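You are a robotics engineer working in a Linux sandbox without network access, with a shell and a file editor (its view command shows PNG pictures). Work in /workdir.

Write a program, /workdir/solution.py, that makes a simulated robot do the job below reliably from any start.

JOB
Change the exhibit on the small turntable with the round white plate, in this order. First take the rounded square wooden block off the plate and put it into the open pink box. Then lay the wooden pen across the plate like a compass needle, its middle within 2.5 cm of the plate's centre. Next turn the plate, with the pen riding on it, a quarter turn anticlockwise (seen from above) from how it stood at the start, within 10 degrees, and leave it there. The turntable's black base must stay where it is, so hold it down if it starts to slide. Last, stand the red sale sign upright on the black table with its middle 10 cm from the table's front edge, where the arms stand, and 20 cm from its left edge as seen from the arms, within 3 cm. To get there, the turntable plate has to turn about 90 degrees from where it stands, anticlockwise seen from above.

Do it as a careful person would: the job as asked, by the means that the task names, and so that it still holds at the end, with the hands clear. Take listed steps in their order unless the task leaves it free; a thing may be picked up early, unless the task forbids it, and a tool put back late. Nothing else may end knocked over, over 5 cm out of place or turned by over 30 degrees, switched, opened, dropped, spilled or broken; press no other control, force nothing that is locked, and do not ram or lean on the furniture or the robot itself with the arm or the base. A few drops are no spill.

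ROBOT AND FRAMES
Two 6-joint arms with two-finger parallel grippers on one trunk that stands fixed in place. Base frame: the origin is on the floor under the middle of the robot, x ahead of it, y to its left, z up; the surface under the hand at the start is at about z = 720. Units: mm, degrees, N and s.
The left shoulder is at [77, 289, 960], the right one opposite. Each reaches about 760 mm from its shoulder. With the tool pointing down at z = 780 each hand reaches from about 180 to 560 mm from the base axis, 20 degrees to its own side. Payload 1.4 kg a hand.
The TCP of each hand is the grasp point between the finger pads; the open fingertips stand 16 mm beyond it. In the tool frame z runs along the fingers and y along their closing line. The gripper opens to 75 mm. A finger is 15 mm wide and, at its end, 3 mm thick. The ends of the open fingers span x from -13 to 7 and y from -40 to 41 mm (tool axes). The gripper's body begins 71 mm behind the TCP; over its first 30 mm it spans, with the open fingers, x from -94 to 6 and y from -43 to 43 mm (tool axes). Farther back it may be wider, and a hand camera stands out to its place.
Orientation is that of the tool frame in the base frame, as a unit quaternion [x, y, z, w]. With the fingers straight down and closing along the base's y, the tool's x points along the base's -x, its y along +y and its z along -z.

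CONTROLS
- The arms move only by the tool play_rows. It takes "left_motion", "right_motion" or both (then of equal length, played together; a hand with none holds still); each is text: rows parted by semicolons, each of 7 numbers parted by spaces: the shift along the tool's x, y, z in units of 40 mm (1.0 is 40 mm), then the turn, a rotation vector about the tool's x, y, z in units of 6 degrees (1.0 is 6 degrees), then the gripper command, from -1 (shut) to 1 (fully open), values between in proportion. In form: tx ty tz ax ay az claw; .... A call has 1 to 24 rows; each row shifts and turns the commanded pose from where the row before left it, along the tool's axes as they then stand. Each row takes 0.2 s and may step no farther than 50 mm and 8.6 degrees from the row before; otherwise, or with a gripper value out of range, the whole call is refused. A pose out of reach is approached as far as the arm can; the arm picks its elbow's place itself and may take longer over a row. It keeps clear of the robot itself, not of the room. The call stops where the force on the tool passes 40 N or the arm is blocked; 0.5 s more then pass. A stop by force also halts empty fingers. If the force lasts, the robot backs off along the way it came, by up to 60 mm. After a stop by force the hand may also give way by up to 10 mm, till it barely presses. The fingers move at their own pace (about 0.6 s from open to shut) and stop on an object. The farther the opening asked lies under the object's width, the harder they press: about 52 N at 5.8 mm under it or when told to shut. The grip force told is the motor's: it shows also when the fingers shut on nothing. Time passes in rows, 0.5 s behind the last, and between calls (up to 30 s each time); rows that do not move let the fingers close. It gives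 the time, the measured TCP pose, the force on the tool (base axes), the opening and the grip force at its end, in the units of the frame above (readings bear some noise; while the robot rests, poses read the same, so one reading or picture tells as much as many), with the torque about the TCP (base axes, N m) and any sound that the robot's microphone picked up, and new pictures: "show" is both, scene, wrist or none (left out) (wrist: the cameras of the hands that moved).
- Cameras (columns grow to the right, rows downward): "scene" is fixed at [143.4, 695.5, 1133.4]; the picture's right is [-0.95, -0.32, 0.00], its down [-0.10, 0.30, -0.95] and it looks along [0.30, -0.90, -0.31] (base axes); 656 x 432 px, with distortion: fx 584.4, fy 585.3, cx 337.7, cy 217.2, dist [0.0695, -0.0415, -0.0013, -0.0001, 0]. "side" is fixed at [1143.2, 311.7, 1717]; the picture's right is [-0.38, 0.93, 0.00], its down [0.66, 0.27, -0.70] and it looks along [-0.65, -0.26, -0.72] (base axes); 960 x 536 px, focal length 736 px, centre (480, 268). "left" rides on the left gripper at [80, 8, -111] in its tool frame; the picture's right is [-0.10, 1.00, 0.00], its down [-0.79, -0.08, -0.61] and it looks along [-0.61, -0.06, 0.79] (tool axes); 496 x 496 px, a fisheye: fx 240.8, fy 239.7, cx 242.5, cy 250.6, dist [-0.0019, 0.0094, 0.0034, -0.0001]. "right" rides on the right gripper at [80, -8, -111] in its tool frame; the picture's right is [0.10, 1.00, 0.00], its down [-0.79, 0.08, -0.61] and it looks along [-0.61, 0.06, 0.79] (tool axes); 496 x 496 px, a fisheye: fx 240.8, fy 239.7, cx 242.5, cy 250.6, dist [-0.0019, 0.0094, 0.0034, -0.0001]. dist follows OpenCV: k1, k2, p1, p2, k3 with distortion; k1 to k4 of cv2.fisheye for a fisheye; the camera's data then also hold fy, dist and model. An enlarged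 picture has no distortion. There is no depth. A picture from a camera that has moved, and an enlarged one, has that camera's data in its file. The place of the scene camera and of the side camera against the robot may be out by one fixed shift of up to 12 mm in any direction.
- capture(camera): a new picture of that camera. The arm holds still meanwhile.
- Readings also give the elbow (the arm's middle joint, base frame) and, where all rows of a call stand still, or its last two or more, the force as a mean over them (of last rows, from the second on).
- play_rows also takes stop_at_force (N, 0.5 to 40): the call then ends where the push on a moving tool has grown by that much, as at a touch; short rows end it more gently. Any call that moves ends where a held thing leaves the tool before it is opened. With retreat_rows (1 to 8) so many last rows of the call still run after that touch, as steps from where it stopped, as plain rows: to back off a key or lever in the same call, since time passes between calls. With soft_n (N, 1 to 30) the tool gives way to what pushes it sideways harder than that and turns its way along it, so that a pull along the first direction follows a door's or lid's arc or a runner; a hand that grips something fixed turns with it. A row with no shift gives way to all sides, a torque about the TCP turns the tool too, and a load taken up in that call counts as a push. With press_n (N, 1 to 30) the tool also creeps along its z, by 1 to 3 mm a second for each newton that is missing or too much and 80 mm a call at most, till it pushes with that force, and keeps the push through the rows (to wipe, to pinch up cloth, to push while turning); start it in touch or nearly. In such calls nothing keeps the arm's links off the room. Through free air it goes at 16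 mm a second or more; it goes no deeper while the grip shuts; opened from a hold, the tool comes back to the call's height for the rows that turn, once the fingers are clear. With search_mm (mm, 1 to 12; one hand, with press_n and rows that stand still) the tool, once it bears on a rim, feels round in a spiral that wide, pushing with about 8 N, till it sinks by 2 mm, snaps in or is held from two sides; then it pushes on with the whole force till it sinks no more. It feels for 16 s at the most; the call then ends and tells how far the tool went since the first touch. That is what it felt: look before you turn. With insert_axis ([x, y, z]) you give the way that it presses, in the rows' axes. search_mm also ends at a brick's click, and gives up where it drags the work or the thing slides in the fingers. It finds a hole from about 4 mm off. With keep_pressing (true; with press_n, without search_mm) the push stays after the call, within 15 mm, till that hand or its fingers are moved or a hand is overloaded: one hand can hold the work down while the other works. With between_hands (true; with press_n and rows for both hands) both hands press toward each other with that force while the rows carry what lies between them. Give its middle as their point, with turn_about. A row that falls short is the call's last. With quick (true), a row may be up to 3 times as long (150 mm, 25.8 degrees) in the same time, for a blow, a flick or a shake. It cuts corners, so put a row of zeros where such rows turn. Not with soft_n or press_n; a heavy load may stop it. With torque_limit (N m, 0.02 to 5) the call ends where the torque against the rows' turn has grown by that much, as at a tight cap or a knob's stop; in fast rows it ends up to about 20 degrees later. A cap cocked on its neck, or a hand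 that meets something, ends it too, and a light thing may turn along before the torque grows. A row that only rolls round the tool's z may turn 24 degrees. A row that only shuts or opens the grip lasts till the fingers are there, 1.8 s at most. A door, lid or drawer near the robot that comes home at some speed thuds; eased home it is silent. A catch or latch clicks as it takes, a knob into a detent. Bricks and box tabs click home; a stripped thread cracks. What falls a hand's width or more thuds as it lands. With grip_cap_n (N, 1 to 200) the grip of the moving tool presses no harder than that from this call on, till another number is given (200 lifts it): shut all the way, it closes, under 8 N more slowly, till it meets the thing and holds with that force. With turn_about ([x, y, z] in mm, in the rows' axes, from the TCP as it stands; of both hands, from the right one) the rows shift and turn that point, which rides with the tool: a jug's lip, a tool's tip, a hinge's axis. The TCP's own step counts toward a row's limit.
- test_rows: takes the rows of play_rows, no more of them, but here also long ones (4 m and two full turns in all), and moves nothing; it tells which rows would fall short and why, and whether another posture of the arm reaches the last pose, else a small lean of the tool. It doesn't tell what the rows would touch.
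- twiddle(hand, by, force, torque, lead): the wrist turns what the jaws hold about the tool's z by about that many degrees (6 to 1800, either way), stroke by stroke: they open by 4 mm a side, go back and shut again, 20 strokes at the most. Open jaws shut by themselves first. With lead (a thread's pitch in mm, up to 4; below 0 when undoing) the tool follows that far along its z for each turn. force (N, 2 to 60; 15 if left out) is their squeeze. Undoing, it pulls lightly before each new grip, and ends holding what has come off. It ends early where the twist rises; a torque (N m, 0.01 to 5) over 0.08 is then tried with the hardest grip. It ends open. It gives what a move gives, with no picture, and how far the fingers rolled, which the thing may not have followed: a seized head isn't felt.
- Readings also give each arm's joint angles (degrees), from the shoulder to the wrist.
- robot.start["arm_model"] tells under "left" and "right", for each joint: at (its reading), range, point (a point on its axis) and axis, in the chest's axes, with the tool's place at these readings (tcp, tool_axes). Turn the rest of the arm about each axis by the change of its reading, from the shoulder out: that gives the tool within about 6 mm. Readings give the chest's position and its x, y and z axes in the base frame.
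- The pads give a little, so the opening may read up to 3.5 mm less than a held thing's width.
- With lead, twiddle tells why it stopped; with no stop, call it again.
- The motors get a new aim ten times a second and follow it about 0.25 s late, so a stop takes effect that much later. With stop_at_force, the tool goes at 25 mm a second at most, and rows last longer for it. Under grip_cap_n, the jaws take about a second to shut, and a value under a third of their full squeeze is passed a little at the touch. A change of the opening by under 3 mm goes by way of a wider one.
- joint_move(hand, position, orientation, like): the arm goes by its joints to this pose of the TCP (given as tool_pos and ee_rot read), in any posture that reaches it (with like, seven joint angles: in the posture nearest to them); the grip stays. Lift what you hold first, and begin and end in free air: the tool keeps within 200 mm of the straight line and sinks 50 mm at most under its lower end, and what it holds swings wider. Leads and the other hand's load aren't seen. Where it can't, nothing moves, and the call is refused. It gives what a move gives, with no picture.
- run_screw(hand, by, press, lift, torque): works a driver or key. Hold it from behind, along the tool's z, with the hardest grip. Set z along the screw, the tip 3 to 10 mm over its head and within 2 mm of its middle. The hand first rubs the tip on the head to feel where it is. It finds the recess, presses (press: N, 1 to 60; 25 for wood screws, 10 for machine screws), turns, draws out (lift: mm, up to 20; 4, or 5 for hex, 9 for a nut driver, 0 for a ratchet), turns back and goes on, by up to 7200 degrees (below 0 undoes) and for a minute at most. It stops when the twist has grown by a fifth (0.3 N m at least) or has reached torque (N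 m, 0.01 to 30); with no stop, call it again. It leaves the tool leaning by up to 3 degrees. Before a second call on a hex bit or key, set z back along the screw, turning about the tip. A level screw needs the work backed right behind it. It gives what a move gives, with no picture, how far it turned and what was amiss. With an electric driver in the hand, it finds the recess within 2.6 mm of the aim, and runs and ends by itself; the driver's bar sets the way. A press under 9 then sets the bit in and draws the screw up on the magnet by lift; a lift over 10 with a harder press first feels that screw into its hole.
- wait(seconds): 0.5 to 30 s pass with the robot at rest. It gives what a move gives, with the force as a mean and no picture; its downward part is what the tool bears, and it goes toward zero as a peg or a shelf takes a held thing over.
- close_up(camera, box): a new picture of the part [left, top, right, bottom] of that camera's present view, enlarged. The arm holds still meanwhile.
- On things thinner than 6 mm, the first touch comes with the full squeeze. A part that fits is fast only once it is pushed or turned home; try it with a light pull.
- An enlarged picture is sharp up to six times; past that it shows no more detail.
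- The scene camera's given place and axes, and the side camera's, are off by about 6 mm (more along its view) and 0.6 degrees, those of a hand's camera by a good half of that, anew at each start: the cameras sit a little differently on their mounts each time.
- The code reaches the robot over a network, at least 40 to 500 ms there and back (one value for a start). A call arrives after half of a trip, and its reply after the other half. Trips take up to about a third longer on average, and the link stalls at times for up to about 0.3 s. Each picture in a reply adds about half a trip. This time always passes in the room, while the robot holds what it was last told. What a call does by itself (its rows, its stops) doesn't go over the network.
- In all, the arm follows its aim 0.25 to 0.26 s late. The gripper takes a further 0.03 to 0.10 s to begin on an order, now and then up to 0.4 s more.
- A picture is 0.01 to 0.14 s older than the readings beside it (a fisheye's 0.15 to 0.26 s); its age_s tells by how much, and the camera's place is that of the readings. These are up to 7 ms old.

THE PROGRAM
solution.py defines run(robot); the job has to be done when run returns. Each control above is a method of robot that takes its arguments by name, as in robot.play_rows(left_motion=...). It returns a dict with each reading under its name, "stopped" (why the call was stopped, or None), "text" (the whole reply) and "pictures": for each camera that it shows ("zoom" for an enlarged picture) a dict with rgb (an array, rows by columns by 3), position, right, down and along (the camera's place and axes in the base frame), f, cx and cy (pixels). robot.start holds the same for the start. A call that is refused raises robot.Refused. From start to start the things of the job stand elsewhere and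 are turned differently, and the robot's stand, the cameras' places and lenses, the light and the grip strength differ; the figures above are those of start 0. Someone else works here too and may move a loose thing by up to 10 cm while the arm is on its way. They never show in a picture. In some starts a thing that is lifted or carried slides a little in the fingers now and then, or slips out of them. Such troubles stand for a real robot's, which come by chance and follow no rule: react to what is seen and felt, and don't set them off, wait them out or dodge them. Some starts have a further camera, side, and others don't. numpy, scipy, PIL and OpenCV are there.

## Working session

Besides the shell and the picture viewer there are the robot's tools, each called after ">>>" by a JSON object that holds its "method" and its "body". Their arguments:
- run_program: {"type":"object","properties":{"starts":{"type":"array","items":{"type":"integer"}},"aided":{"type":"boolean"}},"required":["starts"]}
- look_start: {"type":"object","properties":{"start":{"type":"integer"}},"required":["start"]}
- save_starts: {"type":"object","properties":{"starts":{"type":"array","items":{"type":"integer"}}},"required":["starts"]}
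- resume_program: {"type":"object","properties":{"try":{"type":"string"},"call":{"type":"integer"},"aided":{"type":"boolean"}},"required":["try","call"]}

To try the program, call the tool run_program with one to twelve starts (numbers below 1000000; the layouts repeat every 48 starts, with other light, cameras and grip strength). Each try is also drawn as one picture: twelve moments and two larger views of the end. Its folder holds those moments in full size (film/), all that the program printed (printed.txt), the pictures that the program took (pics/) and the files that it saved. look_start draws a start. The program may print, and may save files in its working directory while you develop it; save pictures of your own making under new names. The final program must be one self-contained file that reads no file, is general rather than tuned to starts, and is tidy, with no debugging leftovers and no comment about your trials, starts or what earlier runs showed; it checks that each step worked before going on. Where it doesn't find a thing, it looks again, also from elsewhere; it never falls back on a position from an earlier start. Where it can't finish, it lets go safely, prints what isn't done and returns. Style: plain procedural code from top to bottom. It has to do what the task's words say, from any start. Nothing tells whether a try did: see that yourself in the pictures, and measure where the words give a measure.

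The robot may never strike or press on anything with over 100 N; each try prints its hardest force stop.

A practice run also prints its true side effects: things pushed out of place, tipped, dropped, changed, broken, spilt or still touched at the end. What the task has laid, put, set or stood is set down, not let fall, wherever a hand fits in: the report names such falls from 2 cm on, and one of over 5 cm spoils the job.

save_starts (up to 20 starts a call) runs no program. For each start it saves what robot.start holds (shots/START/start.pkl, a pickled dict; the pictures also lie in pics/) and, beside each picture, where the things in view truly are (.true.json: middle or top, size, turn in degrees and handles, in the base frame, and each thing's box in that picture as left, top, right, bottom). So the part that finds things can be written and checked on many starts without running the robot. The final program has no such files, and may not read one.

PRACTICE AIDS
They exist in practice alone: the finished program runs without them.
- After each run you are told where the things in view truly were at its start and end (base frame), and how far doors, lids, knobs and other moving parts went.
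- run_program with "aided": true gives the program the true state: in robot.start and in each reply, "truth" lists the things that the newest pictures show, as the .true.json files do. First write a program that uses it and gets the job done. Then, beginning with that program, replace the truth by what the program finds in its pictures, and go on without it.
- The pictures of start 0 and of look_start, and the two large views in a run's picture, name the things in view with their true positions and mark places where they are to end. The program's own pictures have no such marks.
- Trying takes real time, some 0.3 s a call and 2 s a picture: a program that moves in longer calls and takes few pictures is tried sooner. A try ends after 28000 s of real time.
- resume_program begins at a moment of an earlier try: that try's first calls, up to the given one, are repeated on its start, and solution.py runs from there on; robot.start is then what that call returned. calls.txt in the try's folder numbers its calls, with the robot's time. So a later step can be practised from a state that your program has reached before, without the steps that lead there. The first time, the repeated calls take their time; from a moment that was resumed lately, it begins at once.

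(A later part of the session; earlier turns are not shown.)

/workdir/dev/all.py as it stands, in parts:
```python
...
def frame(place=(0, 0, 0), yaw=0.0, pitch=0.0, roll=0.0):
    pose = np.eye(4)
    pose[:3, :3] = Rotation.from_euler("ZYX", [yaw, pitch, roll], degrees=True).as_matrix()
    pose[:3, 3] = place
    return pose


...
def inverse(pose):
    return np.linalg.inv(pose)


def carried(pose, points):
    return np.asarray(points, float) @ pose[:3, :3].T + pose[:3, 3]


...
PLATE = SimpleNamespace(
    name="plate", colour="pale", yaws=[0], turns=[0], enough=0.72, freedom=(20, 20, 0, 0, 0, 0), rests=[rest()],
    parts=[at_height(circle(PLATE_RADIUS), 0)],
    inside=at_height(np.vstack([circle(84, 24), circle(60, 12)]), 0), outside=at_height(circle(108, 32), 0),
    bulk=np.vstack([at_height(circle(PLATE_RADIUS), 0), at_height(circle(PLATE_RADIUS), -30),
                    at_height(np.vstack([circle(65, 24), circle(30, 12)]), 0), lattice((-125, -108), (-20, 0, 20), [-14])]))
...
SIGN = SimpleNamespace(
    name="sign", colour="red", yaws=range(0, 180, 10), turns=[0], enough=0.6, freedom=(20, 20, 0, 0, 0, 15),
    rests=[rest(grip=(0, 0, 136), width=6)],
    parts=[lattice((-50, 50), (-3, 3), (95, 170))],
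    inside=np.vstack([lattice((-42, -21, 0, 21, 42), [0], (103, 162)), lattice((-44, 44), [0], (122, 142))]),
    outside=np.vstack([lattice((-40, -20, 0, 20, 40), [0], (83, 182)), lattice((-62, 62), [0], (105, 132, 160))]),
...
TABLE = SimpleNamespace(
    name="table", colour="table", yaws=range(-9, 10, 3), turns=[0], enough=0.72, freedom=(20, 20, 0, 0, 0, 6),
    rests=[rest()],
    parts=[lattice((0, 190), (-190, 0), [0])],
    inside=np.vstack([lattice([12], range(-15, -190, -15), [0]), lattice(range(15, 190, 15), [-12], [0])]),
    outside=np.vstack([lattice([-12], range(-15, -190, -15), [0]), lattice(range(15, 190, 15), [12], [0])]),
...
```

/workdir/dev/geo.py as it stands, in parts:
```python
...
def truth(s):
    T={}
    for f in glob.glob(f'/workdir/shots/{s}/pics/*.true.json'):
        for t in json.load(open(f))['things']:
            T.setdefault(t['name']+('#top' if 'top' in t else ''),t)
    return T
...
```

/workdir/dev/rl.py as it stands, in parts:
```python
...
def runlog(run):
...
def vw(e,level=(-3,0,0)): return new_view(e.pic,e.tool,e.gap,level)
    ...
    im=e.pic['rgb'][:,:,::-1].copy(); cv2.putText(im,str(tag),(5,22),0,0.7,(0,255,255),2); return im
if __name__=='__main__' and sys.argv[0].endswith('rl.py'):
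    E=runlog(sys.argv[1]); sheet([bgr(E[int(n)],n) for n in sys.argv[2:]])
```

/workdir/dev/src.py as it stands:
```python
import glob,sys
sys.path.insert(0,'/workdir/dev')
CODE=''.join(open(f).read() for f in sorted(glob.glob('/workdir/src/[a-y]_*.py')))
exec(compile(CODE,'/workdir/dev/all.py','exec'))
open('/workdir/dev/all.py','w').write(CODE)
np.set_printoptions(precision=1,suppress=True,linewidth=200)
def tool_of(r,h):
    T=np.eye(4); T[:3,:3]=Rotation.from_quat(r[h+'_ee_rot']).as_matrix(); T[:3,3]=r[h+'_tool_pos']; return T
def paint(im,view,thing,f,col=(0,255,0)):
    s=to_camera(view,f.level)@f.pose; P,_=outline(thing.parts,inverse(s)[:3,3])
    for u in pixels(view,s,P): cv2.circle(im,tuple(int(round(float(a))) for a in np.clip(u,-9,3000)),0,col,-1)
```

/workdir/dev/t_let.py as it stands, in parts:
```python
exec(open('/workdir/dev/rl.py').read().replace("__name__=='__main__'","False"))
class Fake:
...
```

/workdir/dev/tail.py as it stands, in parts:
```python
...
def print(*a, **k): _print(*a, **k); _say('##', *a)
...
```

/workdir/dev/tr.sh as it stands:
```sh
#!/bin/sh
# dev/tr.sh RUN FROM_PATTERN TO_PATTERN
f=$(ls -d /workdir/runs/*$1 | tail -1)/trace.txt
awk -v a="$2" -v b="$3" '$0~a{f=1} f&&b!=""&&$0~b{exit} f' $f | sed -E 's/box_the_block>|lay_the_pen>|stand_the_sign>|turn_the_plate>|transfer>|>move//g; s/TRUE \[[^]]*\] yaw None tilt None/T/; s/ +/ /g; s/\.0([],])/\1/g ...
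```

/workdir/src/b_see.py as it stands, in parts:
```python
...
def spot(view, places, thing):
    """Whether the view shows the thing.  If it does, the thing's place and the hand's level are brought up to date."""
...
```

>>> {"method": "run_program", "body": {"starts": [1,2,4,5,6,7,8,10,11,12], "aided": true}}

```text
start 1: the program ran to its end; ended at 181 s after 124 calls; force stops 0; side effects: none; picture: runs/013_start1/film.png
truly, at the start (base frame, mm): wooden soap bar middle [430.0, -60.0, 782.0], turned -90.0 degrees; gift box top [384.0, -394.0, 724.0], turned -29.0 degrees; wooden pen middle [434.0, 246.0, 741.0], turned 0.0 degrees; show turntable top top [430.0, -50.0, 762.0], turned -90.0 degrees; turntable plate middle [430.0, -50.0, 758.0], turned to 0.0 degrees (shut 0.0, open 360.0); sale sign middle [569.0, -31.0, 805.0], turned -90.0 degrees; display table front strip top [355.0, -300.0, 720.0], turned -90.0 degrees; show turntable middle [411.0, -50.0, 736.0], turned -90.0 degrees; turntable key middle [318.0, -50.0, 745.0], slid to -0.0 (shut 0.0, open 3.0); gift box middle [384.0, -394.0, 746.0], turned -29.0 degrees; near case latch middle [683.0, -324.0, 888.0], turned to 176.0 degrees (shut 0.0, open 176.0)
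truly, at the end (base frame, mm): wooden soap bar middle [382.0, -393.0, 743.0], turned 173.0 degrees; gift box top [384.0, -394.0, 724.0], turned -29.0 degrees; wooden pen middle [429.0, -52.0, 783.0], turned 43.0 degrees; show turntable top top [430.0, -50.0, 762.0], turned 0.0 degrees; turntable plate middle [430.0, -50.0, 758.0], turned to 89.6 degrees (shut 0.0, open 360.0); sale sign middle [316.0, 171.0, 805.0], turned -90.0 degrees; display table front strip top [355.0, -300.0, 720.0], turned -90.0 degrees; show turntable middle [411.0, -50.0, 736.0], turned -90.0 degrees; gift box middle [384.0, -394.0, 746.0], turned -29.0 degrees; turntable key middle [318.0, -50.0, 745.0], slid to -0.0 (shut 0.0, open 3.0); near case latch middle [683.0, -324.0, 888.0], turned to 176.0 degrees (shut 0.0, open 176.0); near stay arm middle [538.0, -694.0, 982.0], turned to -0.0 degrees (shut -4.0, open 175.0)
truly, parts that move: turntable plate turns from 0 (shut) to 360 (open) degrees: 0 at the start, -5 to 90.4 on the way, 89.6 at the end; turntable key slides from 0 (shut) to 3 (open) mm: -0 at the start, -0 to -0 on the way, -0 at the end; near case latch turns from 0 (shut) to 176 (open) degrees: 176 at the start, 176 to 176 on the way, 176 at the end; near stay arm turns from -4 (shut) to 175 (open) degrees: -0 at the start, -0 to -0 on the way, -0 at the end
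sign off by [12. 16.] -1
setback: the sign isn't at its place
sign off by [  2. -10.] 0
done
calls 124 pictures 33 cpu 16

start 2: the program ran to its end; ended at 208 s after 143 calls; force stops 0; side effects: none; picture: runs/013_start2/film.png
truly, at the start (base frame, mm): wooden soap bar middle [430.0, -10.0, 782.0], turned -90.0 degrees; gift box top [304.0, -289.0, 724.0], turned 44.0 degrees; wooden pen middle [317.0, 143.0, 741.0], turned 0.0 degrees; show turntable top top [430.0, 0.0, 762.0], turned -90.0 degrees; turntable plate middle [430.0, 0.0, 758.0], turned to 0.0 degrees (shut 0.0, open 360.0); sale sign middle [606.0, -13.0, 805.0], turned -90.0 degrees; display table front strip top [355.0, -250.0, 720.0], turned -90.0 degrees; show turntable middle [411.0, 0.0, 736.0], turned -90.0 degrees; turntable key middle [318.0, 0.0, 745.0], slid to -0.0 (shut 0.0, open 3.0); gift box middle [304.0, -289.0, 746.0], turned 44.0 degrees; near case latch middle [683.0, -274.0, 888.0], turned to 176.0 degrees (shut 0.0, open 176.0)
truly, at the end (base frame, mm): wooden soap bar middle [304.0, -292.0, 743.0], turned -115.0 degrees; gift box top [304.0, -289.0, 724.0], turned 44.0 degrees; wooden pen middle [430.0, 2.0, 783.0], turned 48.0 degrees; show turntable top top [430.0, 0.0, 762.0], turned -1.0 degrees; turntable plate middle [430.0, 0.0, 758.0], turned to 89.5 degrees (shut 0.0, open 360.0); sale sign middle [309.0, 221.0, 805.0], turned -90.0 degrees; display table front strip top [355.0, -250.0, 720.0], turned -90.0 degrees; show turntable middle [411.0, 0.0, 736.0], turned -90.0 degrees; gift box middle [304.0, -289.0, 746.0], turned 44.0 degrees; near case latch middle [683.0, -274.0, 888.0], turned to 176.0 degrees (shut 0.0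, open 176.0); turntable key middle [318.0, 0.0, 745.0], slid to -0.0 (shut 0.0, open 3.0); near stay arm middle [538.0, -644.0, 982.0], turned to -0.0 degrees (shut -4.0, open 175.0); wooden perfume bottle middle [657.0, -604.0, 928.0], turned 92.0 degrees
truly, parts that move: turntable plate turns from 0 (shut) to 360 (open) degrees: 0 at the start, -4 to 89.5 on the way, 89.5 at the end; turntable key slides from 0 (shut) to 3 (open) mm: -0 at the start, -0 to -0 on the way, -0 at the end; near case latch turns from 0 (shut) to 176 (open) degrees: 176 at the start, 176 to 176 on the way, 176 at the end; near stay arm turns from -4 (shut) to 175 (open) degrees: -0 at the start, -0 to -0 on the way, -0 at the end
sign off by [  6. -17.] 6
setback: the sign isn't at its place
sign off by [-3. -2.] 0
done
calls 143 pictures 39 cpu 19

start 4: the program ran to its end; ended at 186 s after 123 calls; force stops 0; side effects: none; picture: runs/013_start4/film.png
truly, at the start (base frame, mm): wooden soap bar middle [430.0, -10.0, 782.0], turned -90.0 degrees; gift box top [289.0, -322.0, 724.0], turned -33.0 degrees; wooden pen middle [397.0, 124.0, 741.0], turned 0.0 degrees; show turntable top top [430.0, 0.0, 762.0], turned -90.0 degrees; turntable plate middle [430.0, 0.0, 758.0], turned to 0.0 degrees (shut 0.0, open 360.0); sale sign middle [651.0, -20.0, 805.0], turned -90.0 degrees; display table front strip top [355.0, -250.0, 720.0], turned -90.0 degrees; show turntable middle [411.0, 0.0, 736.0], turned -90.0 degrees; turntable key middle [318.0, 0.0, 745.0], slid to -0.0 (shut 0.0, open 3.0); gift box middle [289.0, -322.0, 746.0], turned -33.0 degrees; near case latch middle [683.0, -274.0, 888.0], turned to 176.0 degrees (shut 0.0, open 176.0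)
truly, at the end (base frame, mm): wooden soap bar middle [289.0, -320.0, 743.0], turned 111.0 degrees; gift box top [289.0, -322.0, 724.0], turned -33.0 degrees; wooden pen middle [428.0, -3.0, 783.0], turned 52.0 degrees; show turntable top top [430.0, 0.0, 762.0], turned -1.0 degrees; turntable plate middle [430.0, 0.0, 758.0], turned to 89.5 degrees (shut 0.0, open 360.0); sale sign middle [309.0, 221.0, 805.0], turned -70.0 degrees; display table front strip top [355.0, -250.0, 720.0], turned -90.0 degrees; show turntable middle [411.0, 0.0, 736.0], turned -90.0 degrees; gift box middle [289.0, -322.0, 746.0], turned -33.0 degrees; near case latch middle [683.0, -274.0, 888.0], turned to 176.0 degrees (shut 0.0, open 176.0); turntable key middle [318.0, 0.0, 745.0], slid to -0.0 (shut 0.0, open 3.0); near stay arm middle [538.0, -644.0, 982.0], turned to -0.0 degrees (shut -4.0, open 175.0); wooden perfume bottle middle [656.0, -604.0, 928.0], turned 92.0 degrees; large wooden spanner middle [737.0, -468.0, 931.0], turned 1.0 degrees
truly, parts that move: turntable plate turns from 0 (shut) to 360 (open) degrees: 0 at the start, -1.6 to 89.5 on the way, 89.5 at the end; turntable key slides from 0 (shut) to 3 (open) mm: -0 at the start, -0 to -0 on the way, -0 at the end; near case latch turns from 0 (shut) to 176 (open) degrees: 176 at the start, 176 to 176 on the way, 176 at the end; near stay arm turns from -4 (shut) to 175 (open) degrees: -0 at the start, -0 to -0 on the way, -0 at the end
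sign off by [-3.  3.] 20
done
calls 123 pictures 36 cpu 18

start 5: the program ran to its end; ended at 198 s after 133 calls; force stops 0; side effects: none; picture: runs/013_start5/film.png
truly, at the start (base frame, mm): wooden soap bar middle [430.0, -60.0, 782.0], turned -90.0 degrees; gift box top [345.0, -305.0, 724.0], turned 115.0 degrees; wooden pen middle [371.0, 240.0, 741.0], turned 0.0 degrees; show turntable top top [430.0, -50.0, 762.0], turned -90.0 degrees; turntable plate middle [430.0, -50.0, 758.0], turned to 0.0 degrees (shut 0.0, open 360.0); sale sign middle [662.0, 78.0, 805.0], turned -90.0 degrees; display table front strip top [355.0, -300.0, 720.0], turned -90.0 degrees; show turntable middle [411.0, -50.0, 736.0], turned -90.0 degrees; turntable key middle [318.0, -50.0, 745.0], slid to -0.0 (shut 0.0, open 3.0); gift box middle [345.0, -305.0, 746.0], turned 115.0 degrees; near case latch middle [683.0, -324.0, 888.0], turned to 176.0 degrees (shut 0.0, open 176.0)
truly, at the end (base frame, mm): wooden soap bar middle [343.0, -307.0, 743.0], turned -180.0 degrees; gift box top [345.0, -305.0, 724.0], turned 115.0 degrees; wooden pen middle [427.0, -52.0, 783.0], turned 41.0 degrees; show turntable top top [430.0, -50.0, 762.0], turned -2.0 degrees; turntable plate middle [430.0, -50.0, 758.0], turned to 87.5 degrees (shut 0.0, open 360.0); sale sign middle [312.0, 180.0, 805.0], turned -88.0 degrees; display table front strip top [355.0, -300.0, 720.0], turned -90.0 degrees; show turntable middle [411.0, -50.0, 736.0], turned -90.0 degrees; gift box middle [345.0, -305.0, 746.0], turned 115.0 degrees; turntable key middle [318.0, -50.0, 745.0], slid to -0.0 (shut 0.0, open 3.0); near case latch middle [683.0, -324.0, 888.0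], turned to 176.0 degrees (shut 0.0, open 176.0); near stay arm middle [538.0, -694.0, 982.0], turned to -0.0 degrees (shut -4.0, open 175.0)
truly, parts that move: turntable plate turns from 0 (shut) to 360 (open) degrees: 0 at the start, -2.6 to 87.5 on the way, 87.5 at the end; turntable key slides from 0 (shut) to 3 (open) mm: -0 at the start, -0 to -0 on the way, -0 at the end; near case latch turns from 0 (shut) to 176 (open) degrees: 176 at the start, 176 to 176 on the way, 176 at the end; near stay arm turns from -4 (shut) to 175 (open) degrees: -0 at the start, -0 to -0 on the way, -0 at the end
setback: the fingers missed the block
sign off by [-63. -18.] -1
setback: the sign isn't at its place
sign off by [-1.  6.] 2
done
calls 133 pictures 39 cpu 21

start 6: the program ran to its end; ended at 147 s after 102 calls; force stops 0; side effects: none; picture: runs/013_start6/film.png
truly, at the start (base frame, mm): wooden soap bar middle [430.0, -60.0, 782.0], turned -90.0 degrees; gift box top [360.0, -344.0, 724.0], turned 148.0 degrees; wooden pen middle [330.0, 190.0, 741.0], turned 0.0 degrees; show turntable top top [430.0, -50.0, 762.0], turned -90.0 degrees; turntable plate middle [430.0, -50.0, 758.0], turned to 0.0 degrees (shut 0.0, open 360.0); sale sign middle [529.0, 103.0, 805.0], turned -90.0 degrees; display table front strip top [355.0, -300.0, 720.0], turned -90.0 degrees; show turntable middle [411.0, -50.0, 736.0], turned -90.0 degrees; turntable key middle [318.0, -50.0, 745.0], slid to -0.0 (shut 0.0, open 3.0); gift box middle [360.0, -344.0, 746.0], turned 148.0 degrees; near case latch middle [683.0, -324.0, 888.0], turned to 176.0 degrees (shut 0.0, open 176.0)
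truly, at the end (base frame, mm): wooden soap bar middle [358.0, -344.0, 743.0], turned 176.0 degrees; gift box top [360.0, -344.0, 724.0], turned 148.0 degrees; wooden pen middle [431.0, -50.0, 783.0], turned 46.0 degrees; show turntable top top [430.0, -50.0, 762.0], turned -1.0 degrees; turntable plate middle [430.0, -50.0, 758.0], turned to 89.1 degrees (shut 0.0, open 360.0); sale sign middle [322.0, 165.0, 805.0], turned -90.0 degrees; display table front strip top [355.0, -300.0, 720.0], turned -90.0 degrees; show turntable middle [411.0, -50.0, 736.0], turned -90.0 degrees; gift box middle [360.0, -344.0, 746.0], turned 148.0 degrees; turntable key middle [318.0, -50.0, 745.0], slid to -0.0 (shut 0.0, open 3.0); near case latch middle [683.0, -324.0, 888.0], turned to 176.0 degrees (shut 0.0, open 176.0); near stay arm middle [538.0, -694.0, 982.0], turned to -0.0 degrees (shut -4.0, open 175.0)
truly, parts that move: turntable plate turns from 0 (shut) to 360 (open) degrees: 0 at the start, -5.4 to 89.1 on the way, 89.1 at the end; turntable key slides from 0 (shut) to 3 (open) mm: -0 at the start, -0 to -0 on the way, -0 at the end; near case latch turns from 0 (shut) to 176 (open) degrees: 176 at the start, 176 to 176 on the way, 176 at the end; near stay arm turns from -4 (shut) to 175 (open) degrees: -0 at the start, -0 to -0 on the way, -0 at the end
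sign off by [ 7. -7.] 0
done
calls 102 pictures 29 cpu 13

start 7: the program ran to its end; ended at 167 s after 111 calls; force stops 0; side effects: none; picture: runs/013_start7/film.png
truly, at the start (base frame, mm): wooden soap bar middle [430.0, -60.0, 782.0], turned -90.0 degrees; gift box top [288.0, -247.0, 724.0], turned 169.0 degrees; wooden pen middle [457.0, 219.0, 741.0], turned 0.0 degrees; show turntable top top [430.0, -50.0, 762.0], turned -90.0 degrees; turntable plate middle [430.0, -50.0, 758.0], turned to 0.0 degrees (shut 0.0, open 360.0); sale sign middle [559.0, 141.0, 805.0], turned -90.0 degrees; display table front strip top [355.0, -300.0, 720.0], turned -90.0 degrees; show turntable middle [411.0, -50.0, 736.0], turned -90.0 degrees; turntable key middle [318.0, -50.0, 745.0], slid to -0.0 (shut 0.0, open 3.0); gift box middle [288.0, -247.0, 746.0], turned 169.0 degrees; near case latch middle [683.0, -324.0, 888.0], turned to 176.0 degrees (shut 0.0, open 176.0)
truly, at the end (base frame, mm): wooden soap bar middle [288.0, -248.0, 743.0], turned -106.0 degrees; gift box top [288.0, -247.0, 724.0], turned 169.0 degrees; wooden pen middle [428.0, -52.0, 783.0], turned 37.0 degrees; show turntable top top [430.0, -50.0, 762.0], turned -2.0 degrees; turntable plate middle [430.0, -50.0, 758.0], turned to 87.5 degrees (shut 0.0, open 360.0); sale sign middle [313.0, 175.0, 805.0], turned -90.0 degrees; display table front strip top [355.0, -300.0, 720.0], turned -90.0 degrees; show turntable middle [411.0, -50.0, 736.0], turned -90.0 degrees; gift box middle [288.0, -247.0, 746.0], turned 169.0 degrees; turntable key middle [318.0, -50.0, 745.0], slid to -0.0 (shut 0.0, open 3.0); near case latch middle [683.0, -324.0, 888.0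], turned to 176.0 degrees (shut 0.0, open 176.0); near stay arm middle [538.0, -694.0, 982.0], turned to -0.0 degrees (shut -4.0, open 175.0)
truly, parts that move: turntable plate turns from 0 (shut) to 360 (open) degrees: 0 at the start, -4 to 87.5 on the way, 87.5 at the end; turntable key slides from 0 (shut) to 3 (open) mm: -0 at the start, -0 to -0 on the way, -0 at the end; near case latch turns from 0 (shut) to 176 (open) degrees: 176 at the start, 176 to 176 on the way, 176 at the end; near stay arm turns from -4 (shut) to 175 (open) degrees: -0 at the start, -0 to -0 on the way, -0 at the end
sign off by [-0.  2.] 0
done
calls 111 pictures 32 cpu 16

start 8: the program ran to its end; ended at 202 s after 134 calls; force stops 0; side effects: none; picture: runs/013_start8/film.png
truly, at the start (base frame, mm): wooden soap bar middle [480.0, -10.0, 782.0], turned -90.0 degrees; gift box top [431.0, -166.0, 724.0], turned -178.0 degrees; wooden pen middle [425.0, 148.0, 741.0], turned 0.0 degrees; show turntable top top [480.0, 0.0, 762.0], turned -90.0 degrees; turntable plate middle [480.0, 0.0, 758.0], turned to 0.0 degrees (shut 0.0, open 360.0); sale sign middle [748.0, 127.0, 805.0], turned -90.0 degrees; display table front strip top [405.0, -250.0, 720.0], turned -90.0 degrees; show turntable middle [461.0, 0.0, 736.0], turned -90.0 degrees; turntable key middle [368.0, 0.0, 745.0], slid to -0.0 (shut 0.0, open 3.0); gift box middle [431.0, -166.0, 746.0], turned -178.0 degrees; near case latch middle [733.0, -274.0, 888.0], turned to 176.0 degrees (shut 0.0, open 176.0)
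truly, at the end (base frame, mm): wooden soap bar middle [428.0, -167.0, 743.0], turned -170.0 degrees; gift box top [431.0, -166.0, 724.0], turned -178.0 degrees; wooden pen middle [475.0, -1.0, 783.0], turned 44.0 degrees; show turntable top top [480.0, 0.0, 762.0], turned -3.0 degrees; turntable plate middle [480.0, 0.0, 758.0], turned to 87.3 degrees (shut 0.0, open 360.0); sale sign middle [363.0, 216.0, 805.0], turned -90.0 degrees; display table front strip top [405.0, -250.0, 720.0], turned -90.0 degrees; show turntable middle [461.0, 0.0, 736.0], turned -90.0 degrees; gift box middle [431.0, -166.0, 746.0], turned -178.0 degrees; turntable key middle [368.0, 0.0, 745.0], slid to -0.0 (shut 0.0, open 3.0); near case latch middle [733.0, -274.0, 888.0], turned to 176.0 degrees (shut 0.0, open 176.0); near stay arm middle [588.0, -644.0, 982.0], turned to -0.0 degrees (shut -4.0, open 175.0)
truly, parts that move: turntable plate turns from 0 (shut) to 360 (open) degrees: 0 at the start, -2.4 to 87.3 on the way, 87.3 at the end; turntable key slides from 0 (shut) to 3 (open) mm: -0 at the start, -0 to -0 on the way, -0 at the end; near case latch turns from 0 (shut) to 176 (open) degrees: 176 at the start, 176 to 176 on the way, 176 at the end; near stay arm turns from -4 (shut) to 175 (open) degrees: -0 at the start, -0 to -0 on the way, -0 at the end
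sign off by [ 10. -15.] 21
setback: the sign isn't at its place
sign off by [  0. -10.] 0
done
calls 134 pictures 37 cpu 17

start 10: the program ran to its end; ended at 264 s after 170 calls; force stops 0; side effects: none; picture: runs/013_start10/film.png
truly, at the start (base frame, mm): wooden soap bar middle [430.0, -10.0, 782.0], turned -90.0 degrees; gift box top [363.0, -225.0, 724.0], turned 159.0 degrees; wooden pen middle [474.0, 145.0, 741.0], turned 0.0 degrees; show turntable top top [430.0, 0.0, 762.0], turned -90.0 degrees; turntable plate middle [430.0, 0.0, 758.0], turned to 0.0 degrees (shut 0.0, open 360.0); sale sign middle [719.0, 94.0, 805.0], turned -90.0 degrees; display table front strip top [355.0, -250.0, 720.0], turned -90.0 degrees; show turntable middle [411.0, 0.0, 736.0], turned -90.0 degrees; gift box middle [363.0, -225.0, 746.0], turned 159.0 degrees; turntable key middle [318.0, 0.0, 745.0], slid to -0.0 (shut 0.0, open 3.0); near case latch middle [683.0, -274.0, 888.0], turned to 176.0 degrees (shut 0.0, open 176.0)
truly, at the end (base frame, mm): wooden soap bar middle [362.0, -224.0, 743.0], turned -178.0 degrees; gift box top [363.0, -225.0, 724.0], turned 159.0 degrees; wooden pen middle [428.0, -2.0, 783.0], turned 46.0 degrees; show turntable top top [430.0, 0.0, 762.0], turned -3.0 degrees; turntable plate middle [430.0, 0.0, 758.0], turned to 87.0 degrees (shut 0.0, open 360.0); sale sign middle [314.0, 221.0, 805.0], turned -89.0 degrees; display table front strip top [355.0, -250.0, 720.0], turned -90.0 degrees; show turntable middle [411.0, 0.0, 736.0], turned -90.0 degrees; gift box middle [363.0, -225.0, 746.0], turned 159.0 degrees; near case latch middle [683.0, -274.0, 888.0], turned to 176.0 degrees (shut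 0.0, open 176.0); turntable key middle [318.0, 0.0, 745.0], slid to -0.0 (shut 0.0, open 3.0); near stay arm middle [538.0, -644.0, 982.0], turned to -0.0 degrees (shut -4.0, open 175.0); wooden perfume bottle middle [656.0, -604.0, 928.0], turned 92.0 degrees; large wooden spanner middle [737.0, -468.0, 931.0], turned 1.0 degrees
truly, parts that move: turntable plate turns from 0 (shut) to 360 (open) degrees: 0 at the start, 0 to 87 on the way, 87 at the end; turntable key slides from 0 (shut) to 3 (open) mm: -0 at the start, -0 to -0 on the way, -0 at the end; near case latch turns from 0 (shut) to 176 (open) degrees: 176 at the start, 176 to 176 on the way, 176 at the end; near stay arm turns from -4 (shut) to 175 (open) degrees: -0 at the start, -0 to -0 on the way, -0 at the end
setback: the fingers missed the pen
sign off by [ 12. -23.] 12
setback: the sign isn't at its place
sign off by [-0.  1.] 1
done
calls 170 pictures 45 cpu 20

start 11: the program ran to its end; ended at 244 s after 139 calls; force stops 0; side effects: none; picture: runs/013_start11/film.png
truly, at the start (base frame, mm): wooden soap bar middle [430.0, -60.0, 782.0], turned -90.0 degrees; gift box top [442.0, -230.0, 724.0], turned -176.0 degrees; wooden pen middle [486.0, 221.0, 741.0], turned 0.0 degrees; show turntable top top [430.0, -50.0, 762.0], turned -90.0 degrees; turntable plate middle [430.0, -50.0, 758.0], turned to 0.0 degrees (shut 0.0, open 360.0); sale sign middle [670.0, 161.0, 805.0], turned -90.0 degrees; display table front strip top [355.0, -300.0, 720.0], turned -90.0 degrees; show turntable middle [411.0, -50.0, 736.0], turned -90.0 degrees; turntable key middle [318.0, -50.0, 745.0], slid to -0.0 (shut 0.0, open 3.0); near stay arm middle [538.0, -694.0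, 982.0], turned to -0.0 degrees (shut -4.0, open 175.0); gift box middle [442.0, -230.0, 746.0], turned -176.0 degrees; wooden perfume bottle middle [656.0, -654.0, 928.0], turned 92.0 degrees; near case latch middle [683.0, -324.0, 888.0], turned to 176.0 degrees (shut 0.0, open 176.0)
truly, at the end (base frame, mm): wooden soap bar middle [437.0, -231.0, 743.0], turned -176.0 degrees; gift box top [442.0, -230.0, 724.0], turned -176.0 degrees; wooden pen middle [427.0, -52.0, 783.0], turned 44.0 degrees; show turntable top top [430.0, -50.0, 762.0], turned -3.0 degrees; turntable plate middle [430.0, -50.0, 758.0], turned to 87.3 degrees (shut 0.0, open 360.0); sale sign middle [315.0, 186.0, 805.0], turned 89.0 degrees; display table front strip top [355.0, -300.0, 720.0], turned -90.0 degrees; show turntable middle [411.0, -50.0, 736.0], turned -90.0 degrees; gift box middle [442.0, -230.0, 746.0], turned -176.0 degrees; turntable key middle [318.0, -50.0, 745.0], slid to -0.0 (shut 0.0, open 3.0); near case latch middle [683.0, -324.0, 888.0], turned to 176.0 degrees (shut 0.0, open 176.0); near stay arm middle [538.0, -694.0, 982.0], turned to -0.0 degrees (shut -4.0, open 175.0)
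truly, parts that move: turntable plate turns from 0 (shut) to 360 (open) degrees: 0 at the start, -5.2 to 87.3 on the way, 87.3 at the end; turntable key slides from 0 (shut) to 3 (open) mm: -0 at the start, -0 to -0 on the way, -0 at the end; near stay arm turns from -4 (shut) to 175 (open) degrees: -0 at the start, -0 to -0 on the way, -0 at the end; near case latch turns from 0 (shut) to 176 (open) degrees: 176 at the start, 176 to 176 on the way, 176 at the end
sign off by [ 13. -24.] 11
setback: the sign isn't at its place
sign off by [9. 3.] -1
inspect None 86.4
done
calls 139 pictures 39 cpu 18

start 12: the program ran to its end; ended at 221 s after 144 calls; force stops 0; side effects: none; picture: runs/013_start12/film.png
truly, at the start (base frame, mm): wooden soap bar middle [430.0, -60.0, 782.0], turned -90.0 degrees; gift box top [313.0, -284.0, 724.0], turned -88.0 degrees; wooden pen middle [333.0, 181.0, 741.0], turned 0.0 degrees; show turntable top top [430.0, -50.0, 762.0], turned -90.0 degrees; turntable plate middle [430.0, -50.0, 758.0], turned to 0.0 degrees (shut 0.0, open 360.0); sale sign middle [579.0, 38.0, 805.0], turned -90.0 degrees; display table front strip top [355.0, -300.0, 720.0], turned -90.0 degrees; show turntable middle [411.0, -50.0, 736.0], turned -90.0 degrees; turntable key middle [318.0, -50.0, 745.0], slid to -0.0 (shut 0.0, open 3.0); gift box middle [313.0, -284.0, 746.0], turned -88.0 degrees; near case latch middle [683.0, -324.0, 888.0], turned to 176.0 degrees (shut 0.0, open 176.0)
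truly, at the end (base frame, mm): wooden soap bar middle [311.0, -286.0, 743.0], turned 179.0 degrees; gift box top [313.0, -284.0, 724.0], turned -88.0 degrees; wooden pen middle [427.0, -52.0, 783.0], turned 49.0 degrees; show turntable top top [430.0, -50.0, 762.0], turned 1.0 degrees; turntable plate middle [430.0, -50.0, 758.0], turned to 91.2 degrees (shut 0.0, open 360.0); sale sign middle [317.0, 177.0, 805.0], turned -90.0 degrees; display table front strip top [355.0, -300.0, 720.0], turned -90.0 degrees; show turntable middle [411.0, -50.0, 736.0], turned -90.0 degrees; gift box middle [313.0, -284.0, 746.0], turned -88.0 degrees; turntable key middle [318.0, -50.0, 745.0], slid to -0.0 (shut 0.0, open 3.0); near case latch middle [683.0, -324.0, 888.0], turned to 176.0 degrees (shut 0.0, open 176.0); near stay arm middle [538.0, -694.0, 982.0], turned to -0.0 degrees (shut -4.0, open 175.0)
truly, parts that move: turntable plate turns from 0 (shut) to 360 (open) degrees: 0 at the start, -2.3 to 91.2 on the way, 91.2 at the end; turntable key slides from 0 (shut) to 3 (open) mm: -0 at the start, -0 to -0 on the way, -0 at the end; near case latch turns from 0 (shut) to 176 (open) degrees: 176 at the start, 176 to 176 on the way, 176 at the end; near stay arm turns from -4 (shut) to 175 (open) degrees: -0 at the start, -0 to -0 on the way, -0 at the end
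setback: the fingers missed the pen
sign off by [ 3. 20.] 5
setback: the sign isn't at its place
sign off by [2. 4.] 0
done
calls 144 pictures 38 cpu 18
```

```bash
cd /workdir; echo == 5; dev/tr.sh 013_start5 'box_the_block.*pick_up' 'missed' | sed -E 's/; plate q[^;]*//'; dev/tr.sh 013_start5 'missed' 'pick_up' | sed -E 's/; plate q[^;]*//' | tail -2;  for s in 10 12; do echo == $s; dev/tr.sh 013_start$s 'lay_the_pen.*pick_up' 'carry' | sed -E 's/; plate q[^;]*//'; done; echo; dev/tr.sh 013_start5 'stand_the_sign.*pick_up' 'sign off' | sed -E 's/; plate q[^;]*//'
```

```text
== 5
14-15 r pick_up>advance 15 [442 -74 877] y93 p15 err [1.4 0.8 1.2] 0.4 gap 75.1 F [-9 -4 -2]16 L; block q0.86 at [430. -46.6 762. ] yaw 88 tilt 0 TRUE [430, -60, 782] yaw -90.0 tilt 0 ; level [-5.3 -2.5 4.3]
17-18 r pick_up 1 [430 -48 828] y88 p15 err [1.2 0.7 3.7] 0.4 gap 38.2 F [-3 -2 0]
19-19 r pick_up 1 [430 -48 803] y88 p15 err [ 0.8 -0.4 -0.1] 0.6 gap 38.2 F [-2 0 1]

23-23 r clear_hands>park>travel 1 [ 320 -310 980] y0 p15 err [-0.4 -0.4 0.8] 0.3 gap 30.1 F [ 0 0 -2]24 L; block q0.90 at [485.9 -60.2 762. ] yaw 94 tilt 0 TRUE [475, -51, 782] yaw -84.0 tilt 0 ; level [-5.1 0.4 5.1]

== 10
36-37 l pick_up>advance 14 [465 148 834] y-0 p25 err [1.8 0.3 1.8] 0.5 gap 74.9 F [-2 1 1]38 L; pen q0.96 at [472.4 133. 720. ] yaw -0 tilt 0 TRUE [474, 145, 741] yaw 0.0 tilt 0 ; level [-18.7 3.6 5.1]
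39-40 l pick_up 1 [471 133 787] y-0 p25 err [-2.1 2.3 -1.5] 0.6 gap 51.2 F [-2 1 -2]
41-41 l pick_up 1 [471 133 762] y-0 p25 err [ 1.2 -2.4 1.4] 0.5 gap 51.2 F [0 2 2]
## setback: the fingers missed the pen
44-44 l clear_hands>let_go 1 [467 131 841] y-0 p25 err [-0.1 -0.6 1.3] 0.2 gap 29.9 F [ 1 1 -2]
45-45 l clear_hands>park>travel 1 [320 310 980] y0 p15 err [1.1 1.2 1.6] 0.3 gap 29.9 F [ 1 0 -1]
46 L; pen q0.97 at [556.1 104.4 720. ] yaw -2 tilt 0 TRUE [555, 101, 741] yaw -2.0 tilt 0 ; level [-16. 0.7 5.9]
48-48 l pick_up>advance 17 [544 105 834] y-2 p25 err [ 0.2 -0.9 -1.3] 0.3 gap 74.9 F [-6 4 0]
49 L; pen q0.96 at [554.4 88.3 720. ] yaw -2 tilt 0 TRUE [555, 101, 741] yaw -2.0 tilt 0 ; level [-18.7 3.7 5.1]
50-51 l pick_up 1 [553 88 787] y-2 p25 err [-1.6 1.3 -3.7] 0.4 gap 50.7 F [ 3 -2 0]
52-52 l pick_up 1 [553 88 762] y-2 p25 err [ 0.5 -1.4 1.8] 0.3 gap 50.7 F [1 0 2]
54-55 l pick_up 1 [554 87 802] y-2 p25 err [-0.9 0.1 -2.6] 0.5 gap 5.7 F [ 0 0 -3]

== 12
36-36 l pick_up>advance 10 [335 182 836] y-0 p15 err [-0.2 1. 1.7] 0.3 gap 75.0 F [0 1 1]37 L; pen q0.97 at [340.3 182.2 720. ] yaw -1 tilt 0 TRUE [333, 181, 741] yaw 0.0 tilt 0 ; level [ 0.1 0.5 -1.2]
38-38 l pick_up 1 [342 182 787] y-1 p15 err [-0.9 1.4 -0.6] 0.4 gap 51.0 F [0 0 1]
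39-39 l pick_up 1 [342 182 762] y-1 p15 err [ 2.3 -2.2 0.6] 0.1 gap 51.0 F [0 1 2]
## setback: the fingers missed the pen
42-42 l clear_hands>let_go 1 [342 180 841] y-1 p15 err [ 1.1 -0.2 1.1] 0.4 gap 30.0 F [-1 1 -2]
43-43 l clear_hands>park>travel 1 [320 310 980] y0 p15 err [-2.5 1.8 -0.4] 0.3 gap 30.0 F [ 1 -1 -1]
44 L; pen q0.98 at [426.4 144.1 720. ] yaw -1 tilt 0 TRUE [417, 144, 741] yaw -1.0 tilt 0 ; level [ 1.9 1.2 -1.1]
46-47 l pick_up>advance 13 [415 144 834] y-1 p25 err [-0.1 0.2 -1.6] 0.1 gap 75.0 F [ 3 -1 -2]
48 L; pen q0.96 at [426.3 145.4 720. ] yaw -1 tilt 0 TRUE [417, 144, 741] yaw -1.0 tilt 0 ; level [-0.2 0.6 -1.3]
49-49 l pick_up 1 [425 145 787] y-1 p25 err [ 0.2 -0.1 0.6] 0.2 gap 51.0 F [-3 0 1]
50-50 l pick_up 1 [425 145 762] y-1 p25 err [ 0.4 -0.4 0.5] 0.2 gap 51.0 F [-1 1 3]
52-53 l pick_up 1 [426 145 802] y-1 p25 err [-0.7 -0.7 0.2] 0.3 gap 6.0 F [-1 1 -3]


79-80 l pick_up>advance 7 [533 50 906] y-55 p45 err [-1.7 -1.2 -1.4] 0.3 gap 74.7 F [ 5 -2 0]81 L; sign q0.93 at [669.6 73.4 720. ] yaw 90 tilt 0 TRUE [662, 78, 805] yaw -90.0 tilt 0 ; level [-1.7 2.2 -1.1]
82-82 l pick_up>advance 8 [618 128 935] y-63 p62 err [0.9 1. 1.1] 0.4 gap 74.7 F [-6 1 0]
83 L; sign q0.98 at [670.5 67.2 720. ] yaw 91 tilt 0 TRUE [662, 78, 805] yaw -90.0 tilt 0 ; level [-1.9 1.2 -2.2]
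84-85 l pick_up 2 [655 125 889] y-64 p65 err [-1.1 -0.5 -3.2] 0.5 gap 74.7 F [13 0 -1]
86-86 l pick_up 1 [676 80 856] y-64 p65 err [ 0.9 -0.9 2.3] 0.4 gap 74.7 F [-15 2 0]
87-87 l pick_up 1 [667 75 856] y-64 p65 err [ 1. 1.6 -1.2] 0.4 gap 6.8 F [-1 1 -1]
89-90 l pick_up 1 [668 77 878] y-64 p65 err [-1. 1. -0.1] 0.4 gap 5.6 F [-1 0 -4]
91 L; held q0.75/0.92 [673.3 63.1 746.1] yaw 114 tilt 0 change [-2. -1.5 4.2 -0. -0. -2.1] TRUE ([669, 77, 826], -65, 1); level [-2.7 1.4 -2.4]
92-92 l carry>advance 7 [533 111 876] y-72 p65 err [ 1. 0.8 -1. ] 0.7 gap 5.6 F [10 -2 -4]
93 L; held q0.96/0.97 [539.8 94.9 743.2] yaw 106 tilt 1 change [-1.6 0.3 0. -0. 0. -0.1] TRUE ([535, 108, 826], -73, 1); level [-4.3 1.1 -1.7]
94-95 l carry>advance 7 [400 145 873] y-80 p65 err [-0.4 -0.1 -0.1] 0.3 gap 5.6 F [ 2 1 -4]
96 L; held q0.97/0.97 [401.8 126.4 741.7] yaw 99 tilt 0 change [-0. -1.4 0. -0. 0. 1.7] TRUE ([401, 140, 828], -81, 1); level [-2.6 0.6 -2.3]
97-98 l carry>advance 9 [245 183 873] y-92 p65 err [0.9 0.1 1.4] 0.6 gap 5.6 F [ 3 4 -2]
99 L; held q0.90/0.95 [248.9 180.2 743.4] yaw 88 tilt 1 change [15.4 -1.5 -0. -0. 0. -0.2] TRUE ([251, 178, 823], -92, 2); level [ 2.5 0.7 -1.8]
100-101 l set_down 1 [243 168 864] y-91 p65 err [-0.5 0.3 -0.1] 0.3 gap 5.6 F [ 0 0 -1]
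102-102 l set_down 1 [243 168 851] y-91 p65 err [ 3.1 -4.1 10.7] 2.8 gap 5.6 F [-1 0 9]
104-104 l set_down 1 [247 173 935] y-91 p68 err [-3.1 -2. -5.7] 1.5 gap 75.1 F [ 0 0 -2]
105-105 l travel 1 [315 185 990] y0 p3 err [ 0.1 0. -1.1] 0.5 gap 75.1 F [-5 2 -3]
106 L; table q0.88 at [205.8 367.8 720. ] yaw 3 tilt 0; sign q0.89 at [251.6 154.6 720. ] yaw 91 tilt 0 TRUE [249, 159, 805] yaw -91.0 tilt 0 ; level [ 5.4 -0.8 2.9]
```

```bash
cd /workdir; for s in 1 2 4 5 6 7 8 10 11 12; do echo "== $s $(grep -m1 'table q' runs/013_start$s/trace.txt)"; dev/tr.sh 013_start$s 'stand_the_sign' 'check_the' | grep 'table q' | tail -1 | sed -E 's/ 7(62|20)\. //g; s/tilt 0//g'; done; python dev/rl.py 013_start5 5 106; python - <<'EOF'
exec(open('/workdir/dev/rl.py').read().replace("__name__=='__main__'","False"))
print([n for n in runlog('013_start5')][:5])
EOF
```

```text
== 1     table q0.90 at [217.4 370.2 720. ] yaw -1 tilt 0
117 L; plate q0.88 at [430.2 -47.5] T 89.6; table q0.92 at [217.4 375.2] yaw -1 ; sign q0.74 at [317.2 164.1] yaw 90  TRUE [316, 171, 805] yaw -90.0  ; level [4.1 3.4 2.4]
== 2     table q0.99 at [204.1 408.3 720. ] yaw 1 tilt 0
136 L; plate q0.86 at [431.8 0.1] T 89.5; table q0.95 at [203.8 414.6] yaw 1 ; sign q0.95 at [304.5 214.8] yaw 91  TRUE [309, 221, 805] yaw -90.0  ; level [-0.9 0.6 4.7]
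== 4     table q0.98 at [216.1 429.1 720. ] yaw -3 tilt 0
117 L; plate q0.87 at [412.3 -1.3] T 89.5; table q0.95 at [215.1 424.5] yaw -3 ; sign q0.98 at [301.8 222.5] yaw 107  TRUE [309, 221, 805] yaw -70.0  ; level [-8.6 -0.6 1.7]
== 5     table q0.83 at [134.4 359.3 720. ] yaw 3 tilt 0
127 L; plate q0.88 at [446.9 -43.5] T 87.5; table q0.86 at [207.2 366.1] yaw 3 ; sign q0.92 at [315.6 177.1] yaw 94  TRUE [312, 180, 805] yaw -88.0  ; level [ 3. -0.3 2. ]
== 6     table q0.88 at [205.2 353.4 720. ] yaw 2 tilt 0
95 L; plate q0.89 at [440.7 -50.7] T 89.1; table q0.93 at [203.6 356.8] yaw 3 ; sign q0.84 at [319.8 154.5] yaw 93  TRUE [322, 165, 805] yaw -90.0  ; level [3.3 0.1 3.1]
== 7     table q0.88 at [209.1 364.7 720. ] yaw 1 tilt 0
105 L; plate q0.87 at [432.3 -49.9] T 87.5; table q0.92 at [208.1 366.4] yaw 1 ; sign q0.93 at [310.3 169.5] yaw 91  TRUE [313, 175, 805] yaw -90.0  ; level [ 2.1 -0.2 3.5]
== 8     table q0.97 at [245.5 418.7 720. ] yaw 3 tilt 0
127 L; plate q0.87 at [488.9 8.8] T 87.3; table q0.97 at [247.6 418.2] yaw 3 ; sign q0.92 at [358.4 213.4] yaw 93  TRUE [363, 216, 805] yaw -90.0  ; level [-1.2 -0.5 1.3]
== 10     table q0.99 at [210.3 415.9 720. ] yaw 0 tilt 0
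164 L; plate q0.87 at [430.8 1.] T 87.0; table q0.96 at [212.5 415.3] yaw 0 ; sign q0.89 at [313.3 216.5] yaw 91  TRUE [314, 221, 805] yaw -89.0  ; level [-11.6 2.1 7.3]
== 11     table q0.95 at [211.2 365.4 720. ] yaw 0 tilt 0
132 L; plate q0.81 at [432.7 -42.3] T 87.3; table q0.95 at [208.3 381.6] yaw 1 ; sign q0.93 at [318.7 185.4] yaw 90  TRUE [315, 186, 805] yaw 89.0  ; level [ 6.4 4.1 -0.6]
== 12     table q0.93 at [221.1 373.4 720. ] yaw -1 tilt 0
138 L; plate q0.89 at [435.3 -43.2] T 91.2; table q0.94 at [221.1 376.8] yaw -0 ; sign q0.80 at [321.6 180.1] yaw 89  TRUE [317, 177, 805] yaw -90.0  ; level [2.2 0.8 1.3]
[2, 5, 7, 9, 10]
```

View /workdir/dev/o.png

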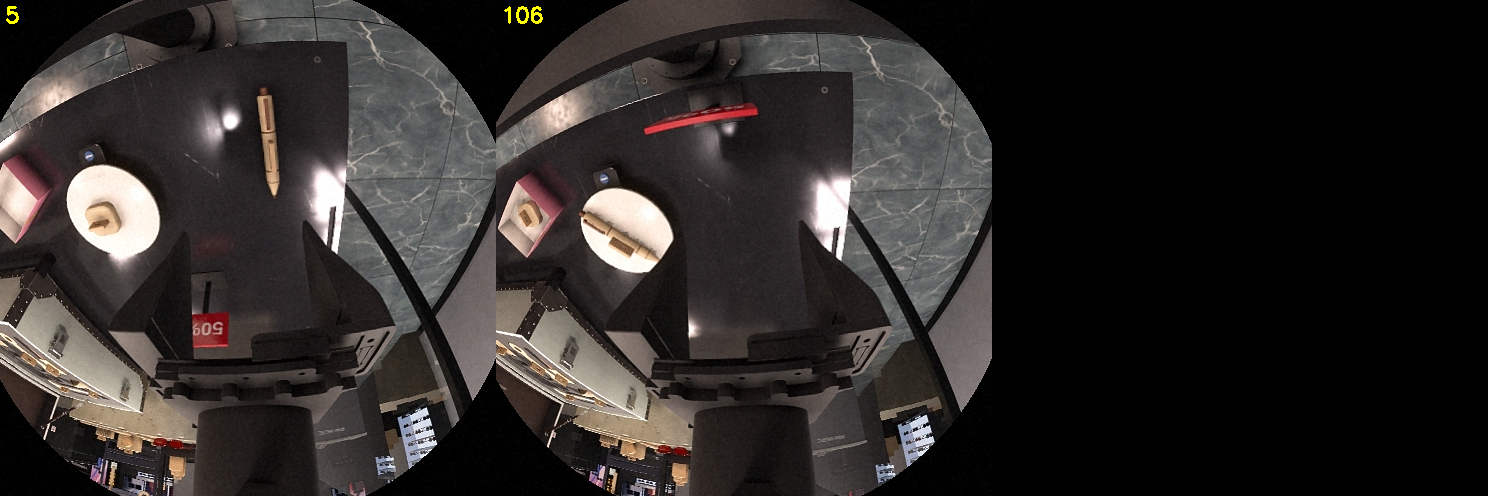

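```bash
cd /workdir; cat > dev/t_chk.py <<'EOF'
exec(open('/workdir/dev/rl.py').read().replace("__name__=='__main__'","False"))
import re,os
def views():
    out=[]
    for d in sorted(glob.glob('/workdir/runs/01[2-9]_*')):
        if not os.path.exists(d+'/trace.txt'): continue
        T=open(d+'/trace.txt').read(); E=runlog(d)
        for m in re.finditer(r'(\d+) LOOK stand_the_sign>locate\n',T):
            e=E[int(m.group(1))]
            if 'plate' in e.truth and 'sign' in e.truth: out.append((d[-11:],int(m.group(1)),e))
    return out
if __name__=='__main__':
  V=views(); pickle.dump(V,open('/workdir/dev/chk.pkl','wb'))
  R=[]
  for d,n,e in V:
    pc=np.array(e.truth['plate']['centre']); sc=np.array(e.truth['sign']['centre']); corner=pc+[-220,420,0]
    P={'plate':frame((*pc[:2],762)),'table':frame((*corner[:2],720)),'sign':frame((*sc[:2],720),e.truth['sign']['yaw'])}
    v=vw(e,(0,0,0)); o=[]; r=[]
    for k in range(3):
        ok=[spot(v,P,t) for t in(PLATE,TABLE,SIGN)]
        err=carried(inverse(P['table']),P['sign'][:3,3])[:2]-(sc-corner)[:2]; r+=list(err)
        if k in(0,2): o+=[err,v.level.copy()]
    rel=carried(inverse(P['table']),P['plate'][:3,3])[:2]-[220,-420]
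    R.append(r); print(d,n,int(all(ok)),*o,'plate rel',rel)
  R=np.array(R); print(R.mean(0),R.std(0))
EOF
python dev/t_chk.py
```

```text
012_start26 114 1 [-3.  -3.2] [3.6 0.4 0.9] [ 6.1 -5.4] [4.7 0.5 1.2] plate rel [ 3.8 -0.1]
012_start26 137 1 [-2.9 -1.6] [2.3 0.2 0.8] [ 4.4 -2.3] [2.5 0.2 1. ] plate rel [2.4 1.2]
/012_start3 111 1 [-2.6 -5. ] [-2.2  0.1  2.2] [ 8.4 -3.1] [-3.7 -0.1  2.9] plate rel [5.4 1.4]
012_start31 107 1 [-3.1 -3.7] [1.2 1.5 4.7] [ 3.1 -4.7] [1.2 1.6 4.4] plate rel [ 2.5 -0.9]
012_start33 109 1 [-0.6 -1.2] [-0.1 -0.7 -0.3] [-0.9 -1. ] [-0.1 -0.7 -0.3] plate rel [-3.5  2.7]
012_start33 128 1 [ 0.1 -1.7] [ 0.5 -0.4 -0.8] [-2.8 -2.4] [ 0.8 -0.3 -0.9] plate rel [-4.3  2.4]
012_start44 116 1 [ 1.  -3.9] [ 0.1  0.8 -2.6] [ 2.3 -3.8] [ 0.1  0.8 -2.6] plate rel [0.5 0.3]
/012_start9 126 1 [1.1 0.1] [ 3.6  1.3 -1.6] [-1.1 -5.1] [ 4.7  1.4 -1.6] plate rel [-2.1 -1.7]
/013_start1 98 1 [ 0.6 -2.1] [ 1.7  3.3 -0.4] [ 1.4 -4.8] [ 2.5  3.5 -0.4] plate rel [-0.7 -0.4]
/013_start1 117 1 [-4.1 -3.7] [1.2 3.  2.3] [12.9 -5.5] [1.  3.  3.3] plate rel [ 8.6 -0.1]
013_start10 142 1 [-2.2 -7.6] [-7.5  2.7  6.3] [ 2.4 -3.5] [-9.3  2.6  6.5] plate rel [-0.5  1. ]
013_start10 164 1 [-3.9 -8.1] [-6.8  2.9  6.9] [ 3.9 -4.6] [-9.4  2.5  7.5] plate rel [1.5 0.5]
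013_start11 109 1 [-0.3 -1.2] [-0.1  3.1 -0.3] [ 0.3 -2.8] [ 0.5  3.2 -0.3] plate rel [-1.7  2.7]
013_start11 132 1 [ 0.9 -1.8] [ 0.8  3.2 -0.4] [ 1.1 -4. ] [ 1.3  3.3 -0.4] plate rel [-1.7  3.2]
013_start12 119 1 [-4.  -2.6] [0.8 0.6 1.6] [11.1 -1.9] [-0.1  0.5  2.5] plate rel [8.2 2.7]
013_start12 138 1 [-4.6 -1.9] [1.3 0.6 1.5] [10.6 -2.1] [0.6 0.5 2.2] plate rel [7.2 1.9]
/013_start2 117 1 [-3.7 -4.1] [-0.1  0.6  5. ] [ 7.9 -2.8] [-0.9  0.4  5.4] plate rel [4.8 0. ]
/013_start2 136 1 [-3.  -4.1] [-0.3  0.7  4.6] [ 6.2 -3.5] [-0.8  0.6  4.9] plate rel [ 3.9 -0.1]
/013_start4 117 1 [-2.7 -5.7] [-5.  -0.   1.7] [ 1.2 -2.3] [-6.3 -0.2  1.8] plate rel [0.4 1. ]
/013_start5 106 1 [-2.8 -2.3] [ 3.5 -1.   2.9] [10.7 -1.1] [ 3.5 -1.2  3.4] plate rel [6.1 0.5]
/013_start5 127 1 [-2.8 -3.2] [ 2.2 -0.4  2.1] [ 7.4 -3.2] [ 2.2 -0.5  2.4] plate rel [ 5.2 -0.7]
/013_start6 95 1 [-5.4 -2.2] [2.8 0.1 3.1] [ 8.1 -2.4] [ 2.4 -0.1  3.9] plate rel [5.2 1.2]
/013_start7 105 1 [-3.7 -3.7] [ 2.3 -0.1  3.5] [ 7.9 -4.5] [ 2.5 -0.2  3.8] plate rel [ 5.2 -0.7]
/013_start8 106 1 [-0.  -5.2] [-2.9 -0.5 -0.4] [ 0.3 -4.1] [-3.5 -0.5 -0.4] plate rel [-0.1  0.5]
/013_start8 127 1 [-2.7 -5.3] [-2.1 -0.7  1.4] [ 6.8 -4.2] [-3.1 -0.9  1.7] plate rel [4.5 0. ]
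[-2.2 -3.4  3.6 -3.6  4.8 -3.4] [1.9 1.9 3.1 1.2 4.3 1.3]
```

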